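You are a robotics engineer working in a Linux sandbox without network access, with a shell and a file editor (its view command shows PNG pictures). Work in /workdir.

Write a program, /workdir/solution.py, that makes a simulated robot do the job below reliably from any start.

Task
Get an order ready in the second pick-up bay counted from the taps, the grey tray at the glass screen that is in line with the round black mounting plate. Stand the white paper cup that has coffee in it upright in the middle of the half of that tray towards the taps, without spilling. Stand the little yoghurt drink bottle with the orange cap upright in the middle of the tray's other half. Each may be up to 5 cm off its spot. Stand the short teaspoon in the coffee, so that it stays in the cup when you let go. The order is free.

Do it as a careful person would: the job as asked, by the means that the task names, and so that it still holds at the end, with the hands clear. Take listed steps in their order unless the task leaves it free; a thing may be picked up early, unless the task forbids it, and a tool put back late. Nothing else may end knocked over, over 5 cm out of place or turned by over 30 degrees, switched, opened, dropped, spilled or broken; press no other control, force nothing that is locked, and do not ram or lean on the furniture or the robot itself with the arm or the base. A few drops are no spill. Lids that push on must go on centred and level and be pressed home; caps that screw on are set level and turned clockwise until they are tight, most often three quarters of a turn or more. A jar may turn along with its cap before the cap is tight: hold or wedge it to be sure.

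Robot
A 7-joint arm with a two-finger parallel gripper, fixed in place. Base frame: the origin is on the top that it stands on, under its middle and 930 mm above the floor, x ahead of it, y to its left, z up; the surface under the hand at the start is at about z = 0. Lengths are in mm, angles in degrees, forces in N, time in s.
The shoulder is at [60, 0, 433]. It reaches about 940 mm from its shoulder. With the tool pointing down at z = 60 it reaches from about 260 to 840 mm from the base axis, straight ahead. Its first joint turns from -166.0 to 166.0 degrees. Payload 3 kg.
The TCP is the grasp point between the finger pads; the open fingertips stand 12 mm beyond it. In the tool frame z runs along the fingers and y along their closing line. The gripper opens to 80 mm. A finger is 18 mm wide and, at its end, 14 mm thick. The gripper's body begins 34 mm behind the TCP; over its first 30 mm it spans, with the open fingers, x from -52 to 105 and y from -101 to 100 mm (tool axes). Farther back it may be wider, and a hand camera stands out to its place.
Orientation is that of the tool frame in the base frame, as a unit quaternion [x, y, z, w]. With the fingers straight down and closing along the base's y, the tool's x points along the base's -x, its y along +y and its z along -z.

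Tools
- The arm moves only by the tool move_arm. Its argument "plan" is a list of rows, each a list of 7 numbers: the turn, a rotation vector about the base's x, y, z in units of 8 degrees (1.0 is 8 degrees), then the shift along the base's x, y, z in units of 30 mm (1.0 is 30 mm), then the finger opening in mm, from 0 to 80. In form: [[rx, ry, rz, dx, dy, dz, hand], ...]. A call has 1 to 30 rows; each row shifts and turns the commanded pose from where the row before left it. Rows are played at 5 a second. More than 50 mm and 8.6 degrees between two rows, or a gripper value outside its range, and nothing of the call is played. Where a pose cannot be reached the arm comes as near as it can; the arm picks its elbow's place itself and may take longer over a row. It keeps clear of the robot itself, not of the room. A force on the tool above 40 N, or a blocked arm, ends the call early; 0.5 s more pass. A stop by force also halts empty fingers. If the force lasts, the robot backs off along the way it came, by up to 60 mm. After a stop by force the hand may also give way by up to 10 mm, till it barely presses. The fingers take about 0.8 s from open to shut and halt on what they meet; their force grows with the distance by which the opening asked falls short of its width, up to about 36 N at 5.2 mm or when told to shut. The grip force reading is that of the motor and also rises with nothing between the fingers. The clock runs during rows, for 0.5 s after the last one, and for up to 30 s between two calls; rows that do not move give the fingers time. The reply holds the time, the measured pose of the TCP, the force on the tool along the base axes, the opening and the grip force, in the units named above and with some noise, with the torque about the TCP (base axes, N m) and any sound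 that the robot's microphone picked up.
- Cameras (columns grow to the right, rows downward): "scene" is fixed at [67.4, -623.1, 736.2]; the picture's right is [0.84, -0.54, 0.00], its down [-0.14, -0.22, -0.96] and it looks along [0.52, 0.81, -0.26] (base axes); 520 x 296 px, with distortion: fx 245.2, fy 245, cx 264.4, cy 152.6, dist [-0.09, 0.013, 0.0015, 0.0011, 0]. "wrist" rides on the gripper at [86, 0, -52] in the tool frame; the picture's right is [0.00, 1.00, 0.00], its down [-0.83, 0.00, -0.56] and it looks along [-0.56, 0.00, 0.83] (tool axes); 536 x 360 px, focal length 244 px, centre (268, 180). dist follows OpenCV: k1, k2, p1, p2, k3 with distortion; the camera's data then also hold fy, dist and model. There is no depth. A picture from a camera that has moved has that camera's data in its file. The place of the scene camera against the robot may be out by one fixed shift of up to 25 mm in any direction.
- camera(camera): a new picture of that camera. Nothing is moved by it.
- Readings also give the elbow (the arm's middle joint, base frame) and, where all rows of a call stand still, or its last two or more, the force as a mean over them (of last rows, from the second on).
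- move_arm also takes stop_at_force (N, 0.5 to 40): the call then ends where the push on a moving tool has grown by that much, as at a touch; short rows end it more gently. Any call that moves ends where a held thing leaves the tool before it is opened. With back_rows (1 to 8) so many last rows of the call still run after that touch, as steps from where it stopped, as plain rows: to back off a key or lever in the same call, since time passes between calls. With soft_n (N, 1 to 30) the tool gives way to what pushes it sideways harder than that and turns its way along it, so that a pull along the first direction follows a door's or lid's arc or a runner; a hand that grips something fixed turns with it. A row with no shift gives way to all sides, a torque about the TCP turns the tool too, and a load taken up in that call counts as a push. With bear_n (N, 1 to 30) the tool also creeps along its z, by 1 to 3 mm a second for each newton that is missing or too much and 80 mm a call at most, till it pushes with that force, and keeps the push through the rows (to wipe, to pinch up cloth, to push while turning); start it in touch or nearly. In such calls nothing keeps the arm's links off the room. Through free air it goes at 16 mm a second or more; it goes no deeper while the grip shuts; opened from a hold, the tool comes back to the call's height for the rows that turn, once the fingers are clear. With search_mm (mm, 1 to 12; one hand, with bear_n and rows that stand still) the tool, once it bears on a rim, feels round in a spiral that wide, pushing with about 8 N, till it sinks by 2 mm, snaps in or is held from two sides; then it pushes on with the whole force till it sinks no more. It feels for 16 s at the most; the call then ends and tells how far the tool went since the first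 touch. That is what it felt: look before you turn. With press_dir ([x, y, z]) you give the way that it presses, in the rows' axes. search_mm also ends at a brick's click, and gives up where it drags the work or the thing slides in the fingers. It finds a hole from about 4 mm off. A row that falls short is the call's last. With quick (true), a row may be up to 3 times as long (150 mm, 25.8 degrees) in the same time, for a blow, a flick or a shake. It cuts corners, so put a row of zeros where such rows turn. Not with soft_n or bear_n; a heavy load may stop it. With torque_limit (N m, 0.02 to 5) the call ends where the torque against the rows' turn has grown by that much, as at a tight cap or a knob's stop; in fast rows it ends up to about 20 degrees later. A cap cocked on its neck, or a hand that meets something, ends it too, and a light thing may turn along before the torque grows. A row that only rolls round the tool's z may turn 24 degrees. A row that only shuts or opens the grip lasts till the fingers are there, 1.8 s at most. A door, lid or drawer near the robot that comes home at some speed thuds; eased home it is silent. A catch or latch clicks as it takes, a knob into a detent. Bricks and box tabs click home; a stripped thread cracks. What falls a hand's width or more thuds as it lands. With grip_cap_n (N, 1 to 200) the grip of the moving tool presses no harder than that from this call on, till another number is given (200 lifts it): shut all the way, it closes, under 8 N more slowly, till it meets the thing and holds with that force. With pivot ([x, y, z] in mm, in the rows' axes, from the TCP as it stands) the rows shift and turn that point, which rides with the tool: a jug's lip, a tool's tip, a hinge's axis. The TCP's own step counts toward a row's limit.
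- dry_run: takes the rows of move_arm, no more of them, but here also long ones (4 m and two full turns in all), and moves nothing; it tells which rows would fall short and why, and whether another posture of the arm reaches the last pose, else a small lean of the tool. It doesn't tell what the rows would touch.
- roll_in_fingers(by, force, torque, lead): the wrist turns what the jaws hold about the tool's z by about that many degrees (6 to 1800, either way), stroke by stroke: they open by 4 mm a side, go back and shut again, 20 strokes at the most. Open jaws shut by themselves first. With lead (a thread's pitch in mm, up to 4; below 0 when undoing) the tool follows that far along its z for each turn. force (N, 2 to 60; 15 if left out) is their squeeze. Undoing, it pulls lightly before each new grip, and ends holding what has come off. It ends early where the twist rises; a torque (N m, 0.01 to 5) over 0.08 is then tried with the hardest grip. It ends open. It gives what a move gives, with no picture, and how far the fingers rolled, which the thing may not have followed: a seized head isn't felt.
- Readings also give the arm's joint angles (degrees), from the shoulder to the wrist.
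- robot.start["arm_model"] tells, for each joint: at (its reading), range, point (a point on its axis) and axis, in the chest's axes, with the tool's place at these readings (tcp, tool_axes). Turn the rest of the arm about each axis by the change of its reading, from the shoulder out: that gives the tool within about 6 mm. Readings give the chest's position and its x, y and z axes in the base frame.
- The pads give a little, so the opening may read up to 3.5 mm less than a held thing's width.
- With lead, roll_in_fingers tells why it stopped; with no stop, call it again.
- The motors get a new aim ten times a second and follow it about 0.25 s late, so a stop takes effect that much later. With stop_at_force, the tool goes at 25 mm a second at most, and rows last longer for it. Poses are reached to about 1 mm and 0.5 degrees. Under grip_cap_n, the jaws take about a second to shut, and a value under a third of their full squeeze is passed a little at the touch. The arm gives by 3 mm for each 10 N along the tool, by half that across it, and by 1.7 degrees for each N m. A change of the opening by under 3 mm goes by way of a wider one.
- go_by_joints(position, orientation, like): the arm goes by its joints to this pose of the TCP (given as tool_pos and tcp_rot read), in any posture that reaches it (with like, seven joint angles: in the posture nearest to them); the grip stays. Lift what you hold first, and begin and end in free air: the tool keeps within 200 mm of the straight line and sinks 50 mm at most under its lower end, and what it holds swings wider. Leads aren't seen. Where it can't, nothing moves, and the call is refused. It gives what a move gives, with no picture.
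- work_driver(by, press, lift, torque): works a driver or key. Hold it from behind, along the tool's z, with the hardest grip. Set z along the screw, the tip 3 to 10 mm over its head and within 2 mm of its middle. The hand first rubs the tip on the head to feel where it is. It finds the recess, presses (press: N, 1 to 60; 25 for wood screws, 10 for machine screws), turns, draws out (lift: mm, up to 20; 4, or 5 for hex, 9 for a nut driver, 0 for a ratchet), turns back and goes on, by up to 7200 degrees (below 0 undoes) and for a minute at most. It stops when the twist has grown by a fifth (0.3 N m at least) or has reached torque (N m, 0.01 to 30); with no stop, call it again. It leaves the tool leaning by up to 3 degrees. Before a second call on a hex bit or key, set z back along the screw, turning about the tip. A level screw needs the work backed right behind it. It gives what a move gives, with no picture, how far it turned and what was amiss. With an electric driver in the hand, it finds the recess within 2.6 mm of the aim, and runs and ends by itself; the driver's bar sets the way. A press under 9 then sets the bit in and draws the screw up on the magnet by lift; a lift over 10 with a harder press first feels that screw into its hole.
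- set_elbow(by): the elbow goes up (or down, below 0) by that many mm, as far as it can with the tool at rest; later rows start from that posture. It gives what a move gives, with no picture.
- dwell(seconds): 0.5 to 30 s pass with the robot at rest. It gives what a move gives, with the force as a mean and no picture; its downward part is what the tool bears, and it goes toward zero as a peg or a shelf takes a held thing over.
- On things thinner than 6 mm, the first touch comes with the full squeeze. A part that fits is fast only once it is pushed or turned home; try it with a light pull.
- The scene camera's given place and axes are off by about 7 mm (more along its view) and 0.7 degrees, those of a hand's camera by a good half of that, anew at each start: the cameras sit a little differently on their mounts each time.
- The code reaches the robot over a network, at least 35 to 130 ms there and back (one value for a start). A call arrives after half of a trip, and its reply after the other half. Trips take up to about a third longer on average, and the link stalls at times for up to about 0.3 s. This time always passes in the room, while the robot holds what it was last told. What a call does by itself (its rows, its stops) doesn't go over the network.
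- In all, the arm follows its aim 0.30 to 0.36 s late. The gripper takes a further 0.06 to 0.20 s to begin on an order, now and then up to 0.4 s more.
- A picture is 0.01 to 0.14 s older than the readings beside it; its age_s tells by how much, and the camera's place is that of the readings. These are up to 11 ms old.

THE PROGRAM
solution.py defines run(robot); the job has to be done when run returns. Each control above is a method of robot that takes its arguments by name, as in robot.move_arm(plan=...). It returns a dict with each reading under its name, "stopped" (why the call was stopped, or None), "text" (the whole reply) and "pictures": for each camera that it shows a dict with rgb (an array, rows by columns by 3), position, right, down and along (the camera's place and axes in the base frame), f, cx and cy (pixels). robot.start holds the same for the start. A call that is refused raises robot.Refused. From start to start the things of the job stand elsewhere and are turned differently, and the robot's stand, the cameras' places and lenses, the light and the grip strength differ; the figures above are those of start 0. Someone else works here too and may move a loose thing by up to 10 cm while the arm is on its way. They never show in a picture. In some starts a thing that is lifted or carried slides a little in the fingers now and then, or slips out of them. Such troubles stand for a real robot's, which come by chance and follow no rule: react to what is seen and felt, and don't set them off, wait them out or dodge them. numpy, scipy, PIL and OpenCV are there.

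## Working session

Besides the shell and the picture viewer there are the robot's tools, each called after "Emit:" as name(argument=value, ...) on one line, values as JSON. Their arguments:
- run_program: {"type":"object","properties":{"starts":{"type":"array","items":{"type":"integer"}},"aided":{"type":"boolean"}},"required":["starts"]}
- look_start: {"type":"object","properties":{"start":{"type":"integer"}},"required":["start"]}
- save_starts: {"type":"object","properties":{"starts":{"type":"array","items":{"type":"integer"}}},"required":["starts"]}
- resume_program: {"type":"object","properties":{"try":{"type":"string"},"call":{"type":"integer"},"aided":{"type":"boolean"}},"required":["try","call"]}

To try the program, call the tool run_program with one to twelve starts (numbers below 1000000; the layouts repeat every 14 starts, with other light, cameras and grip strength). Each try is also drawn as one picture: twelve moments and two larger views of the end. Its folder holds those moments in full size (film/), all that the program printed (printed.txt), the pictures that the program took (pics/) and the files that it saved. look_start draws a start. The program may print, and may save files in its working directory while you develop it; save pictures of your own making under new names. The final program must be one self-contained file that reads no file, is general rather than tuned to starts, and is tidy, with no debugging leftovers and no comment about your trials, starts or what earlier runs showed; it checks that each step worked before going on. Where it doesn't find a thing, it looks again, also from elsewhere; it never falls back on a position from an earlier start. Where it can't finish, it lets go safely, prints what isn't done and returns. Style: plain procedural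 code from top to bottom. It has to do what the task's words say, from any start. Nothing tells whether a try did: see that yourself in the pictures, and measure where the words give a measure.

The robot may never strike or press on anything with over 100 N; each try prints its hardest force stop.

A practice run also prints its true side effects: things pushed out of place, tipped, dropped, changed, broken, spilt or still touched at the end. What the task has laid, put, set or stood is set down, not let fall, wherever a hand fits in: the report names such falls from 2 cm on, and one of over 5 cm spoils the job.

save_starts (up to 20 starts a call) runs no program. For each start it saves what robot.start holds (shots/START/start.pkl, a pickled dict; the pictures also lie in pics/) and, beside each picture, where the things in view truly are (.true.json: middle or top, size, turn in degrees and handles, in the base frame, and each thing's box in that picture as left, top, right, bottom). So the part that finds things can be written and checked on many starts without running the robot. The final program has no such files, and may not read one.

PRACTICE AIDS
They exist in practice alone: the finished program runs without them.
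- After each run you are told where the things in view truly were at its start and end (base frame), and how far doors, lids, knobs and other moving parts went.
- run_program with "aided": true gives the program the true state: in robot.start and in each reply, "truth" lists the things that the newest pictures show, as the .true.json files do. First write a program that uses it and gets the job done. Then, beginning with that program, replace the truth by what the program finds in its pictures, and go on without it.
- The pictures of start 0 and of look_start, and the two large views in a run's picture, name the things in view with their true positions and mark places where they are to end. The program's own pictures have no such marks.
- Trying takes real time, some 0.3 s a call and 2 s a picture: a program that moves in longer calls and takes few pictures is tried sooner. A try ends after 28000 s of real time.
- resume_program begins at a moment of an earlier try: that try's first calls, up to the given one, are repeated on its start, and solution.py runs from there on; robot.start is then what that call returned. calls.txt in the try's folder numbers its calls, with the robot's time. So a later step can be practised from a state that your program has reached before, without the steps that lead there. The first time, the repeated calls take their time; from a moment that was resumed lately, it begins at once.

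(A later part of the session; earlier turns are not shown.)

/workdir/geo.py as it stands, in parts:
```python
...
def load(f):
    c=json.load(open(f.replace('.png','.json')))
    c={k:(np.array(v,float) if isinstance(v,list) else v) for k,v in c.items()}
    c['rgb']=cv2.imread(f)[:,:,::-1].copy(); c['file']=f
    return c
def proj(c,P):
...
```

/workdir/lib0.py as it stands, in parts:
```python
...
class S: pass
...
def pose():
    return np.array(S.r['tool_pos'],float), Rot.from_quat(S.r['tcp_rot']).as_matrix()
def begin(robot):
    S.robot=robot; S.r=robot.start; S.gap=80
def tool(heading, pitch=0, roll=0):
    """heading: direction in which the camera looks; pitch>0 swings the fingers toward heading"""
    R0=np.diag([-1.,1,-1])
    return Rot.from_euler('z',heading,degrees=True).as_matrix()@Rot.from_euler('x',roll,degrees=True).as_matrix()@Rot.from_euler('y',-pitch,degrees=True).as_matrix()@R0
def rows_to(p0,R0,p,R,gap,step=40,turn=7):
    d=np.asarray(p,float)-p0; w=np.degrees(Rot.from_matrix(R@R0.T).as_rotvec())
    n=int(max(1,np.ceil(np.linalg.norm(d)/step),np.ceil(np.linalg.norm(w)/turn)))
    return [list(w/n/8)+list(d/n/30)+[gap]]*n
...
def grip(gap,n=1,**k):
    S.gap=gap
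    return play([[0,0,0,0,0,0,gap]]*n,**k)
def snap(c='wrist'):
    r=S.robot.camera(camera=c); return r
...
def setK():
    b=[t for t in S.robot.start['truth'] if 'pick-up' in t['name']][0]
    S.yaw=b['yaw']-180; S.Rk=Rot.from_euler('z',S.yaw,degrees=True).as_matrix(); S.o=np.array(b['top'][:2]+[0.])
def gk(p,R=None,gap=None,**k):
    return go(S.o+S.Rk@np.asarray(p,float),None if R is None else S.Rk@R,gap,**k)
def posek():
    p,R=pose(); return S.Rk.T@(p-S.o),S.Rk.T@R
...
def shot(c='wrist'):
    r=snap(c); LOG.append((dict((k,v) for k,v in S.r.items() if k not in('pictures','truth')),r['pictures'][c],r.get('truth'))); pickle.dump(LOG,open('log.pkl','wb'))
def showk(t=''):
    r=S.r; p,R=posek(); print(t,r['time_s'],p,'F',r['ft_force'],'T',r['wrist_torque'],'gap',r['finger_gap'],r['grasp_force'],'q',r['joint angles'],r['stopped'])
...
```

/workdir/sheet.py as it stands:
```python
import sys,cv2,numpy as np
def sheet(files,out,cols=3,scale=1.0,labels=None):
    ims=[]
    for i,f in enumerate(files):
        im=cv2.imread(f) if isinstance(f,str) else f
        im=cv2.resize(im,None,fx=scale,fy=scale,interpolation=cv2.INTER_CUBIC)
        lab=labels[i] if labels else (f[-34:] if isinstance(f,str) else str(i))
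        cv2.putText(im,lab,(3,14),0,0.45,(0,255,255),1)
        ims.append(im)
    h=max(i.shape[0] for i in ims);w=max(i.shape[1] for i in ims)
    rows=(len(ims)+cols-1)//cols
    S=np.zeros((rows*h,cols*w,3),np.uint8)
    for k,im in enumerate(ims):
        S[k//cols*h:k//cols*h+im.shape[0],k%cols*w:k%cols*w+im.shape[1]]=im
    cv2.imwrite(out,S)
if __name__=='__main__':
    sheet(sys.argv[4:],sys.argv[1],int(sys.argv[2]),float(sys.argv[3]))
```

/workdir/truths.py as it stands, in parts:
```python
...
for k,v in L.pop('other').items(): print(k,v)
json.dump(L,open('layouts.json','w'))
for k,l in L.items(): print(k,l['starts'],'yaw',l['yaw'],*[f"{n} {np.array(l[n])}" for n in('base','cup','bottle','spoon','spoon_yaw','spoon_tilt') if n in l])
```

View /workdir/tmp/a.png

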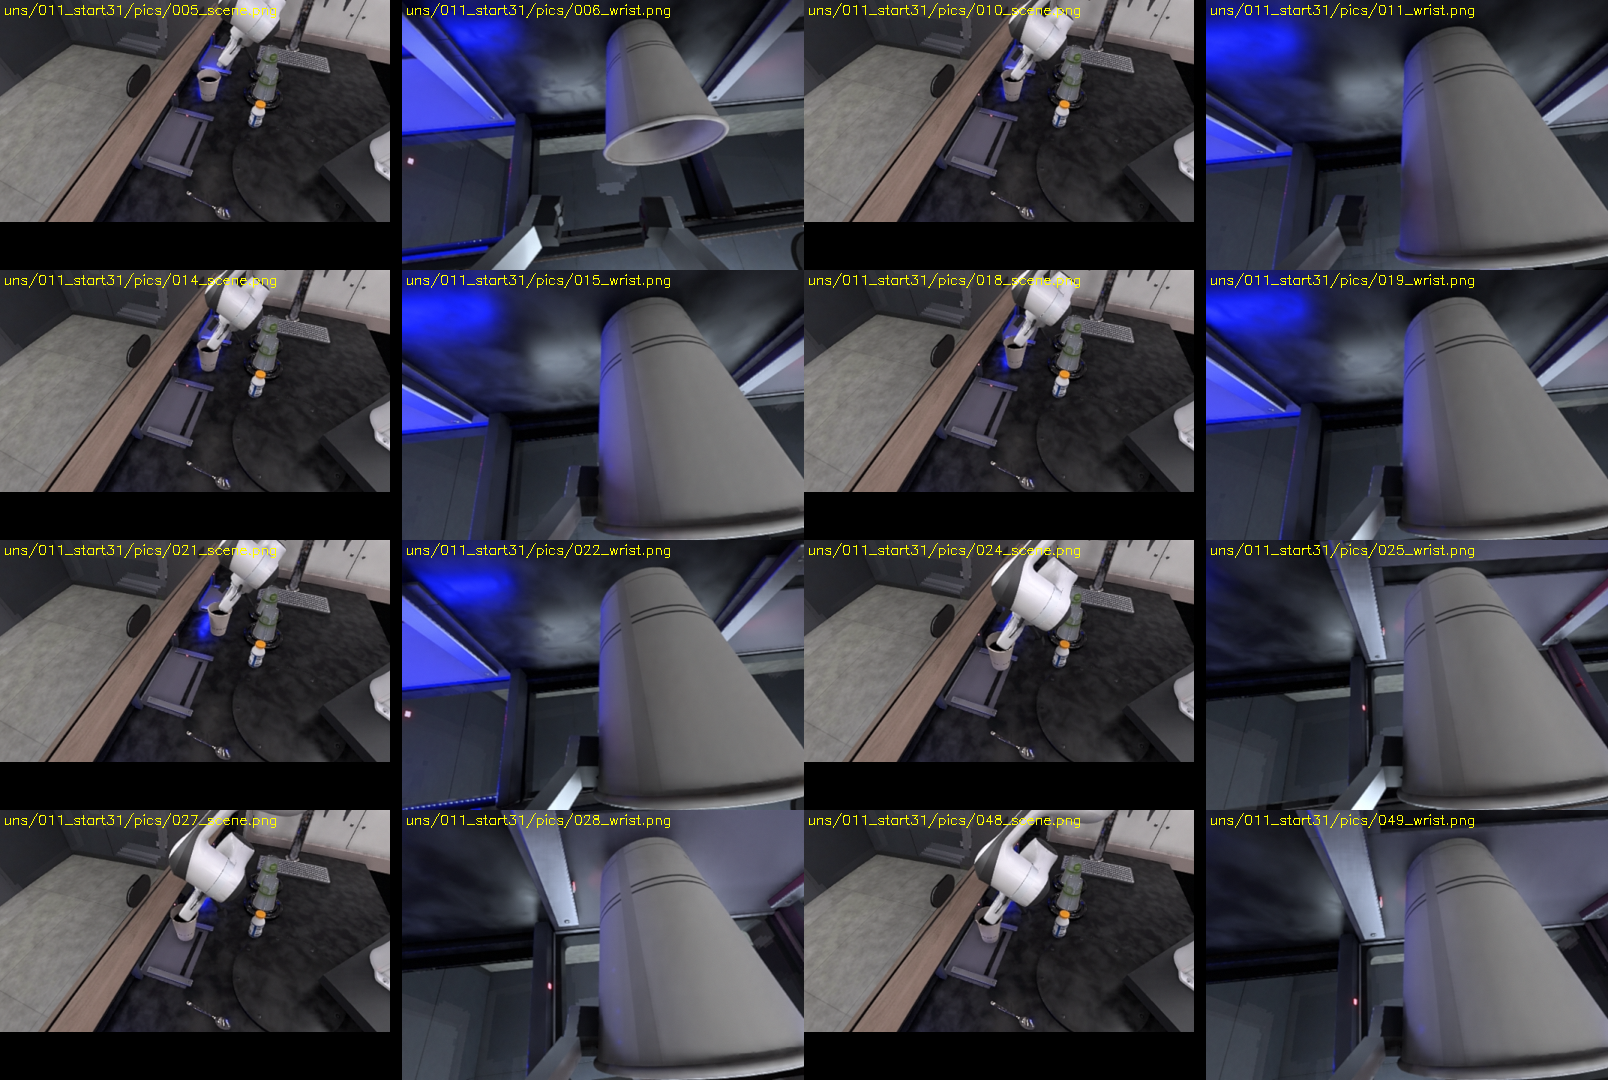

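```bash
cd /workdir; cat > e5.py <<'E'
def touch(p,R,f=3):
    p0,R0=pose(); P=S.o+S.Rk@np.array(p,float)
    rows=rows_to(p0,R0,P,S.Rk@R,S.gap,1.5)
    S.r=S.robot.move_arm(plan=[[float(x) for x in r] for r in rows[:30]],stop_at_force=f); showk('touch'); grip(S.gap,3); showk('rest'); print(S.r.get('mean force'))
def run(robot):
    begin(robot); S.gap=46
    S.yaw=-45; S.Rk=Rot.from_euler('z',S.yaw,degrees=True).as_matrix(); S.o=np.array([471,512,0.])
    R=tool(77,0); P=S.o+S.Rk@[-184,-167,220]
    S.r=robot.go_by_joints(position=list(P),orientation=list(Rot.from_matrix(S.Rk@R).as_quat()),like=[66,20,0,120,0,40,35]); showk('j')
    d=np.array([np.cos(np.radians(-103)),np.sin(np.radians(-103)),0]); c=np.array([-184,-167,0.])
    gk(c-5*d+[0,0,30],R,30); snap(); touch(c-5*d+[0,0,5],R)
    p,_=posek(); gk(p+[0,0,1.5],R); grip(0,2); showk('shut'); snap()
    gk(p+[0,0,40],R,step=10); grip(0,6); showk('lift'); print(S.r.get('mean force')); snap()
    R=tool(90,0); gk([0,-290,45],R); touch([0,-290,5],R,2); grip(30,2); gk([0,-290,150],R); snap(); snap('scene')
    R=tool(90,-35); gk([0,-295+55,60],R); gk([0,-295+55,35],R); snap(); touch([0,-295+55,10],R,3)
    p,_=posek(); gk(p+[0,0,1],R); grip(0,2); showk('shut'); snap()
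    gk(p+[0,0,40],R,step=10); grip(0,6); showk('lift'); print(S.r.get('mean force')); snap(); snap('scene')
    gk([0,-200,250],tool(90,0)); gk([54,-60,260],tool(90,45)); showk('up'); snap(); snap('scene')
    R=tool(90,45); gk([54,-8,250],R); snap(); snap('scene'); gk([54,-4,150],R,step=15); showk('in'); snap(); snap('scene')
    touch([54,-4,115],R,1.5); snap('scene'); grip(14,2); showk('open'); snap('scene'); p,_=posek(); gk(p-60*R[:,2],R,step=8); snap()
    gk([50,-90,240],tool(90,0)); snap(); snap('scene')
E
cat lib0.py e5.py > solution.py; tail -3 runs/011_start31/calls.txt
```

```text
78 74.3 s camera
79 74.4 s camera
80 74.5 s camera
```

Emit:
resume_program(try="011_start31", call=76, aided=true)

```text
start 31: the program ran to its end; ended at 131 s after 50 calls; force stops 0; side effects: none; picture: runs/012_start31/film.png
truly, at the start (base frame, mm): large paper cup middle [616.0, 316.0, 55.0], turned 172.0 degrees; second pick-up bay top [471.0, 512.0, 4.0], turned 135.0 degrees; yoghurt drink middle [407.0, 229.0, 52.0], turned 32.0 degrees; teaspoon middle [223.0, 524.0, 7.0], turned -148.0 degrees; lid middle [407.0, 229.0, 102.0], turned 32.0 degrees; clear plastic cup middle [509.0, 110.0, 85.0], turned -135.0 degrees; clear plastic cup middle [509.0, 110.0, 77.0], turned -68.0 degrees; clear plastic cup middle [509.0, 110.0, 69.0], turned 0.0 degrees; clear plastic cup middle [509.0, 110.0, 61.0], turned 67.0 degrees; second hatch shutter middle [533.0, 573.0, 79.0], slid to 0.0 (shut 0.0, open 158.0)
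truly, at the end (base frame, mm): large paper cup middle [502.0, 466.0, 59.0], turned 172.0 degrees; second pick-up bay top [471.0, 512.0, 4.0], turned 135.0 degrees; yoghurt drink middle [426.0, 546.0, 56.0], turned 32.0 degrees; teaspoon middle [489.0, 456.0, 71.0], turned 45.0 degrees; lid middle [426.0, 546.0, 106.0], turned 32.0 degrees; second hatch shutter middle [533.0, 573.0, 79.0], slid to 0.0 (shut 0.0, open 158.0); clear plastic cup middle [509.0, 110.0, 85.0], turned -135.0 degrees; clear plastic cup middle [509.0, 110.0, 77.0], turned -68.0 degrees; clear plastic cup middle [509.0, 110.0, 69.0], turned 0.0 degrees; clear plastic cup middle [509.0, 110.0, 61.0], turned 67.0 degrees
truly, parts that move: second hatch shutter slides from 0 (shut) to 158 (open) mm: 0 at the start, 0 to 0 on the way, 0 at the end
3.6, 43.2] stopped in row 15: the force on the tool changed by as much as was asked; the commanded pose now lies on the row's line, as far along as the tool got
rest 83.8 [-181.7 -161.2   12.3] F [0.3, 0.0, -0.4] T [0.01, -0.01, -0.03] gap 30.3 0.1 q [70.4, 49.9, 1.3, 116.6, -4.0, 13.6, 43.2] None
[0.16, -0.18, 0.26]
shut 86.4 [-182.  -161.4   14. ] F [-0.3, -0.3, -0.2] T [0.01, -0.01, 0.01] gap 6.1 25.0 q [70.3, 49.7, 1.4, 116.7, -4.2, 13.7, 42.8] None
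lift 90.0 [-180.7 -161.2   54. ] F [0.2, -0.2, 0.1] T [-0.02, -0.04, 0.06] gap 6.1 25.0 q [70.0, 43.4, 1.6, 120.3, -3.9, 16.3, 43.0] None
[-0.16, -0.18, -0.31]
touch 95.2 [  -1.5 -289.    30.2] F [-0.2, 0.3, 0.2] T [0.04, -0.01, 0.0] gap 6.1 25.2 q [57.8, 38.6, -4.2, 150.1, -14.5, -9.0, 24.1] stopped in row 12: the force on the tool changed by as much as was asked; the commanded pose now lies on the row's line, as far along as the tool got
rest 96.5 [  -0.9 -290.3   30.1] F [0.1, 0.4, -0.8] T [0.01, 0.01, -0.02] gap 6.1 25.2 q [57.8, 38.6, -4.2, 150.3, -14.5, -9.1, 24.1] None
[0.19, 0.15, 0.18]
touch 104.5 [   0.2 -240.3   31.2] F [-0.4, -0.4, 0.1] T [-0.03, -0.04, 0.01] gap 30.0 0.0 q [41.2, 45.6, 10.8, 119.6, -5.7, 50.5, 11.3] stopped in row 5: the force on the tool changed by as much as was asked; the commanded pose now lies on the row's line, as far along as the tool got
rest 105.8 [   0.2 -240.3   31.2] F [-0.5, -0.3, -0.4] T [-0.05, -0.02, 0.0] gap 30.0 0.1 q [41.2, 45.6, 10.8, 119.6, -5.7, 50.5, 11.4] None
[-0.01, 0.24, 0.09]
shut 108.4 [   0.6 -240.4   32.3] F [-0.5, 0.3, 0.1] T [0.01, 0.0, -0.01] gap 8.0 24.6 q [40.7, 45.4, 11.1, 120.0, -5.5, 50.0, 10.8] None
lift 112.2 [   0.  -240.6   71.3] F [-0.8, 0.2, -0.3] T [0.03, -0.05, 0.01] gap 8.0 24.8 q [40.0, 39.6, 12.1, 122.5, -4.5, 53.7, 10.7] None
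[0.07, 0.19, -0.24]
up 116.8 [ 55.9 -57.8 261.1] F [1.1, -0.3, 0.3] T [-0.02, 0.03, 0.0] gap 8.0 24.9 q [80.7, 29.4, -41.1, 138.5, -28.0, -31.4, 37.2] None
in 120.6 [ 53.7  -4.2 159.4] F [0.1, 0.9, -0.3] T [0.01, 0.01, 0.02] gap 8.0 25.1 q [51.9, 44.4, -5.9, 123.7, -2.1, -32.9, 6.5] None
touch 124.0 [ 53.1  -2.8 147.2] F [0.5, -0.7, -0.8] T [0.05, 0.01, -0.04] gap 8.0 24.8 q [48.2, 46.0, -0.9, 122.4, 2.5, -32.9, 0.0] None
rest 125.3 [ 53.   -2.8 147.3] F [0.4, -0.2, 0.0] T [0.01, 0.0, 0.01] gap 8.0 24.2 q [48.2, 46.0, -0.9, 122.4, 2.5, -32.9, 0.0] None
[-0.12, -0.17, -0.4]
open 126.8 [ 53.   -2.8 147.2] F [-0.3, 0.1, -0.3] T [0.0, 0.04, -0.01] gap 14.0 0.0 q [48.2, 46.0, -0.9, 122.4, 2.5, -32.9, 0.0] None
```

```bash
cd /workdir; python3 sheet.py tmp/a.png 4 .75 $(ls runs/012_start31/pics/*.png | tail -20)
```

```text
(no output)
```

View /workdir/tmp/a.png

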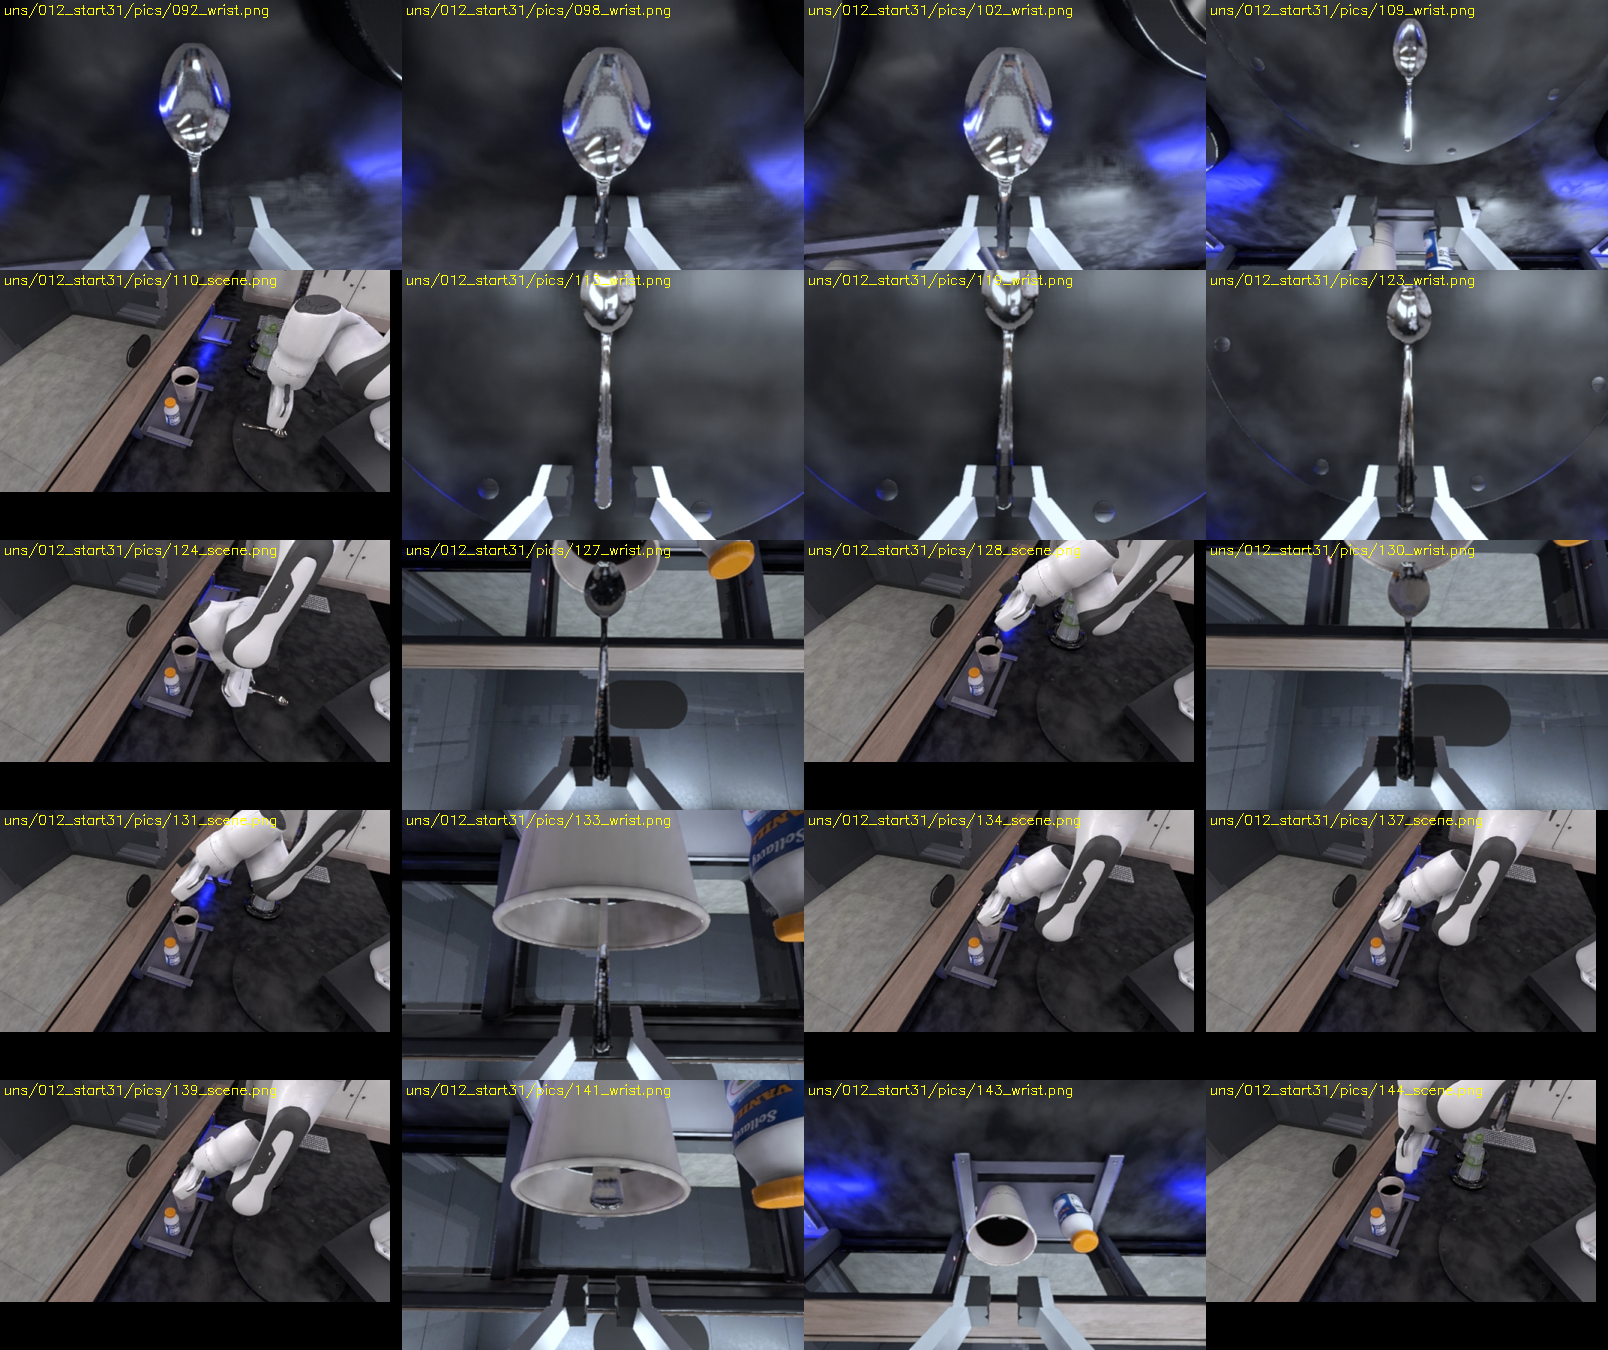

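```bash
cd /workdir; cat > e6.py <<'E'
def run(robot):
    begin(robot); setK()
    for p,h,pt in [([250,-220,330],60,0),([-110,-170,280],110,-10),([60,-140,250],90,-20),([230,-150,270],60,-10),([440,-130,270],40,0),([150,-160,260],150,-10)]:
        gk(p,tool(h,pt)); grip(80,1); showk(); shot()
E
cat lib0.py e6.py > solution.py
cat > t_coarse.py <<'E'
import pickle,glob,json,time,cv2,numpy as np
from geo import proj
L=json.load(open('layouts.json'))
BAYS=(-536,0,535)
def edges():
    E=[]
    for b in BAYS:
        E+=[((b-135,-82),(b+135,-82),4,1),((b-135,55),(b-135,-82),4,1),((b+135,-82),(b+135,55),4,1),((b+98,-63),(b-98,-63),4,.7),((b-98,-47),(b+98,-47),4,.7)]
    c=[(592,-560),(728,-560),(728,-196),(592,-196)]
    E+=[(c[i],c[(i+1)%4],15,.7) for i in range(4)]
    E+=[((-800,27),(780,27),172,.5)]
    return E
def coarse(c,res=6,half=1100):
    g=np.arange(-half,half,res); X,Y=np.meshgrid(g+400,g)
    lum=np.log(c['rgb'].max(2).astype(np.float32)+15)
    ok=np.ones(lum.shape,np.float32); 
    cv2.fillPoly(ok,[np.array([(0,360),(105,250),(185,250),(185,320),(120,360)]),np.array([(536,360),(431,250),(351,250),(351,320),(416,360)])],0)
    G={}
    for z in (4,15,172):
        uv=proj(c,np.stack([X,Y,np.full(X.shape,z)],-1)).astype(np.float32)
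        o=cv2.remap(cv2.GaussianBlur(lum,(0,0),1.2),uv[...,0],uv[...,1],cv2.INTER_LINEAR); m=cv2.erode(cv2.remap(ok,uv[...,0],uv[...,1],cv2.INTER_NEAREST),np.ones((5,5)))
        gx,gy=cv2.Sobel(o,5,1,0)/8,cv2.Sobel(o,5,0,1)/8; n=m/(np.hypot(gx,gy)+.08)
        G[z]=[cv2.GaussianBlur(a*n,(0,0),1.) for a in(gx,gy)]
    P=[];N=[];Z=[]
    for a,b,z,w in edges():
        a,b=np.array(a,float),np.array(b,float); l=np.linalg.norm(b-a); n=int(l/25); d=(b-a)/l
        for t in (np.arange(n)+.5)/n: P.append(a+t*(b-a)); N.append(w*np.array([-d[1],d[0]])); Z.append(z)
    P,N=np.array(P),np.array(N)
    out=[]; pad=300
    Gp={z:[np.pad(a,pad) for a in G[z]] for z in G}; n=len(g)
    for yaw in np.arange(-180,180,1.5):
        a=np.radians(yaw); R=np.array([[np.cos(a),-np.sin(a)],[np.sin(a),np.cos(a)]])
        o=R@[-100,650]; w=70
        i0=np.round((P@R.T+o-[400,0]+half)/res).astype(int)+pad-w; Nr=N@R.T
        s=np.zeros((2*w,2*w),np.float32)
        for (i,j),nn,z in zip(i0,Nr,Z): s+=nn[0]*Gp[z][0][j:j+2*w,i:i+2*w]+nn[1]*Gp[z][1][j:j+2*w,i:i+2*w]
        j,i=np.unravel_index(s.argmax(),s.shape); best=o+(np.array([i,j])-w)*res; top=s.max()
        s[max(0,j-10):j+10,max(0,i-10):i+10]=0
        j,i=np.unravel_index(s.argmax(),s.shape)
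        out+=[(top,yaw,*best),(s.max(),yaw,*(o+(np.array([i,j])-w)*res))]
    return np.array(sorted(out,reverse=True))
for f in sorted(glob.glob('shots/*/start.pkl'),key=lambda f:int(f.split('/')[1])%14):
    s=int(f.split('/')[1]); l=L[str(s%14)]; c=pickle.load(open(f,'rb'))['pictures']['wrist']; t=time.time()
    o=coarse(c); b=o[0]; far=o[(abs(o[:,1]-b[1])>8)|(np.linalg.norm(o[:,2:]-b[2:],axis=1)>90)][0]
    print(s%14,s,'%.0f/%.0f'%(b[0],far[0]),'err',b[1]-l['yaw'],(b[2:]-l['o']).round(),'%.1fs'%(time.time()-t),end=' | ')
E
python3 t_coarse.py
```

```text
0 84 37/24 err 0.0 [2. 0.] 1.5s | 0 56 40/20 err 0.0 [-10.   6.] 1.5s | 0 42 31/15 err 0.0 [-4.  0.] 1.6s | 0 70 26/22 err 0.0 [-4.  0.] 1.5s | 0 14 43/25 err 0.0 [2. 0.] 1.7s | 0 0 36/19 err 0.0 [-4. -6.] 1.6s | 0 28 30/15 err 0.0 [2. 0.] 1.6s | 1 29 29/28 err 0.0 [379. 377.] 1.6s | 1 15 23/23 err 0.0 [1. 5.] 1.6s | 1 1 30/29 err 0.0 [379. 383.] 1.5s | 2 2 35/31 err 0.0 [-6.  8.] 1.6s | 2 30 33/22 err 0.0 [-0.  2.] 1.6s | 2 16 29/25 err 0.0 [-6.  2.] 1.7s | 3 3 28/25 err 0.0 [8. 0.] 1.7s | 3 17 31/16 err -1.5 [10.  8.] 1.7s | 3 31 26/21 err -1.5 [ 4. -4.] 1.7s | 4 18 34/22 err 0.0 [2. 0.] 1.8s | 4 32 38/21 err 0.0 [-4.  6.] 1.7s | 4 4 30/20 err 1.5 [-0. -2.] 1.7s | 5 33 46/35 err 0.0 [-11.   1.] 1.7s | 5 5 28/15 err 0.0 [-5. -5.] 1.7s | 5 19 27/16 err 0.0 [7. 1.] 1.6s | 6 6 32/17 err 0.0 [-10.   0.] 1.7s | 6 20 31/19 err 0.0 [2. 6.] 1.7s | 7 21 27/17 err 0.0 [4. 2.] 1.7s | 7 7 33/28 err 0.0 [-2.  2.] 1.7s | 8 64 25/22 err -1.5 [ 4. -4.] 1.7s | 8 8 38/22 err 0.0 [-4.  0.] 1.7s | 8 36 24/19 err 0.0 [-4.  0.] 1.7s | 8 22 34/16 err 0.0 [2. 0.] 1.7s | 8 50 45/26 err 0.0 [2. 0.] 1.7s | 8 78 28/28 err 0.0 [8. 0.] 1.7s | 9 23 34/15 err 0.0 [9. 3.] 1.7s | 9 93 34/15 err 0.0 [ 3. -3.] 1.7s | 9 79 34/16 err 0.0 [3. 3.] 1.7s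 | 9 9 34/17 err 0.0 [ 3. -3.] 1.7s | 9 163 33/17 err 0.0 [ 9. -9.] 1.8s | 9 65 26/15 err 0.0 [-3.  9.] 1.7s | 9 51 30/15 err 0.0 [-3. -3.] 1.8s | 9 149 30/14 err 0.0 [ 3. -3.] 1.7s | 9 121 29/14 err 0.0 [3. 9.] 1.7s | 9 37 31/13 err 0.0 [3. 3.] 1.8s | 9 107 26/17 err 0.0 [ 3. -3.] 1.8s | 9 135 27/15 err 0.0 [  3. -21.] 1.6s | 10 108 36/23 err 0.0 [4. 4.] 1.8s | 10 94 14/14 err 1.5 [ 428. -568.] 1.7s | 10 80 27/16 err 0.0 [-2. -8.] 1.7s | 10 24 32/24 err 0.0 [-2.  4.] 1.7s | 10 164 36/29 err 0.0 [ 4. -2.] 1.8s | 10 136 30/23 err 0.0 [10. -2.] 1.8s | 10 122 26/19 err 0.0 [ 4. -2.] 1.9s | 10 52 36/24 err 0.0 [-2. -2.] 1.8s | 10 66 32/26 err 0.0 [-2. -8.] 2.0s | 10 150 27/21 err 0.0 [ 4. -2.] 1.9s | 10 10 35/28 err 0.0 [-8.  4.] 1.9s | 10 38 29/23 err 0.0 [-2. -2.] 1.8s | 11 11 31/21 err 0.0 [-4.  0.] 1.8s | 11 25 30/15 err 0.0 [8. 0.] 1.8s | 12 26 38/27 err -1.5 [-2.  2.] 1.8s | 12 12 26/13 err -1.5 [16. -4.] 1.7s | 13 83 28/15 err 0.0 [9. 1.] 1.7s | 13 69 26/17 err 0.0 [-3.  1.] 1.8s | 13 27 38/18 err 0.0 [3. 1.] 1.8s | 13 13 35/14 err 0.0 [ 3. -5.] 1.8s | 13 55 35/16 err 0.0 [3. 1.] 1.8s | 13 41 36/21 err 0.0 [3. 7.] 1.8s | 
```

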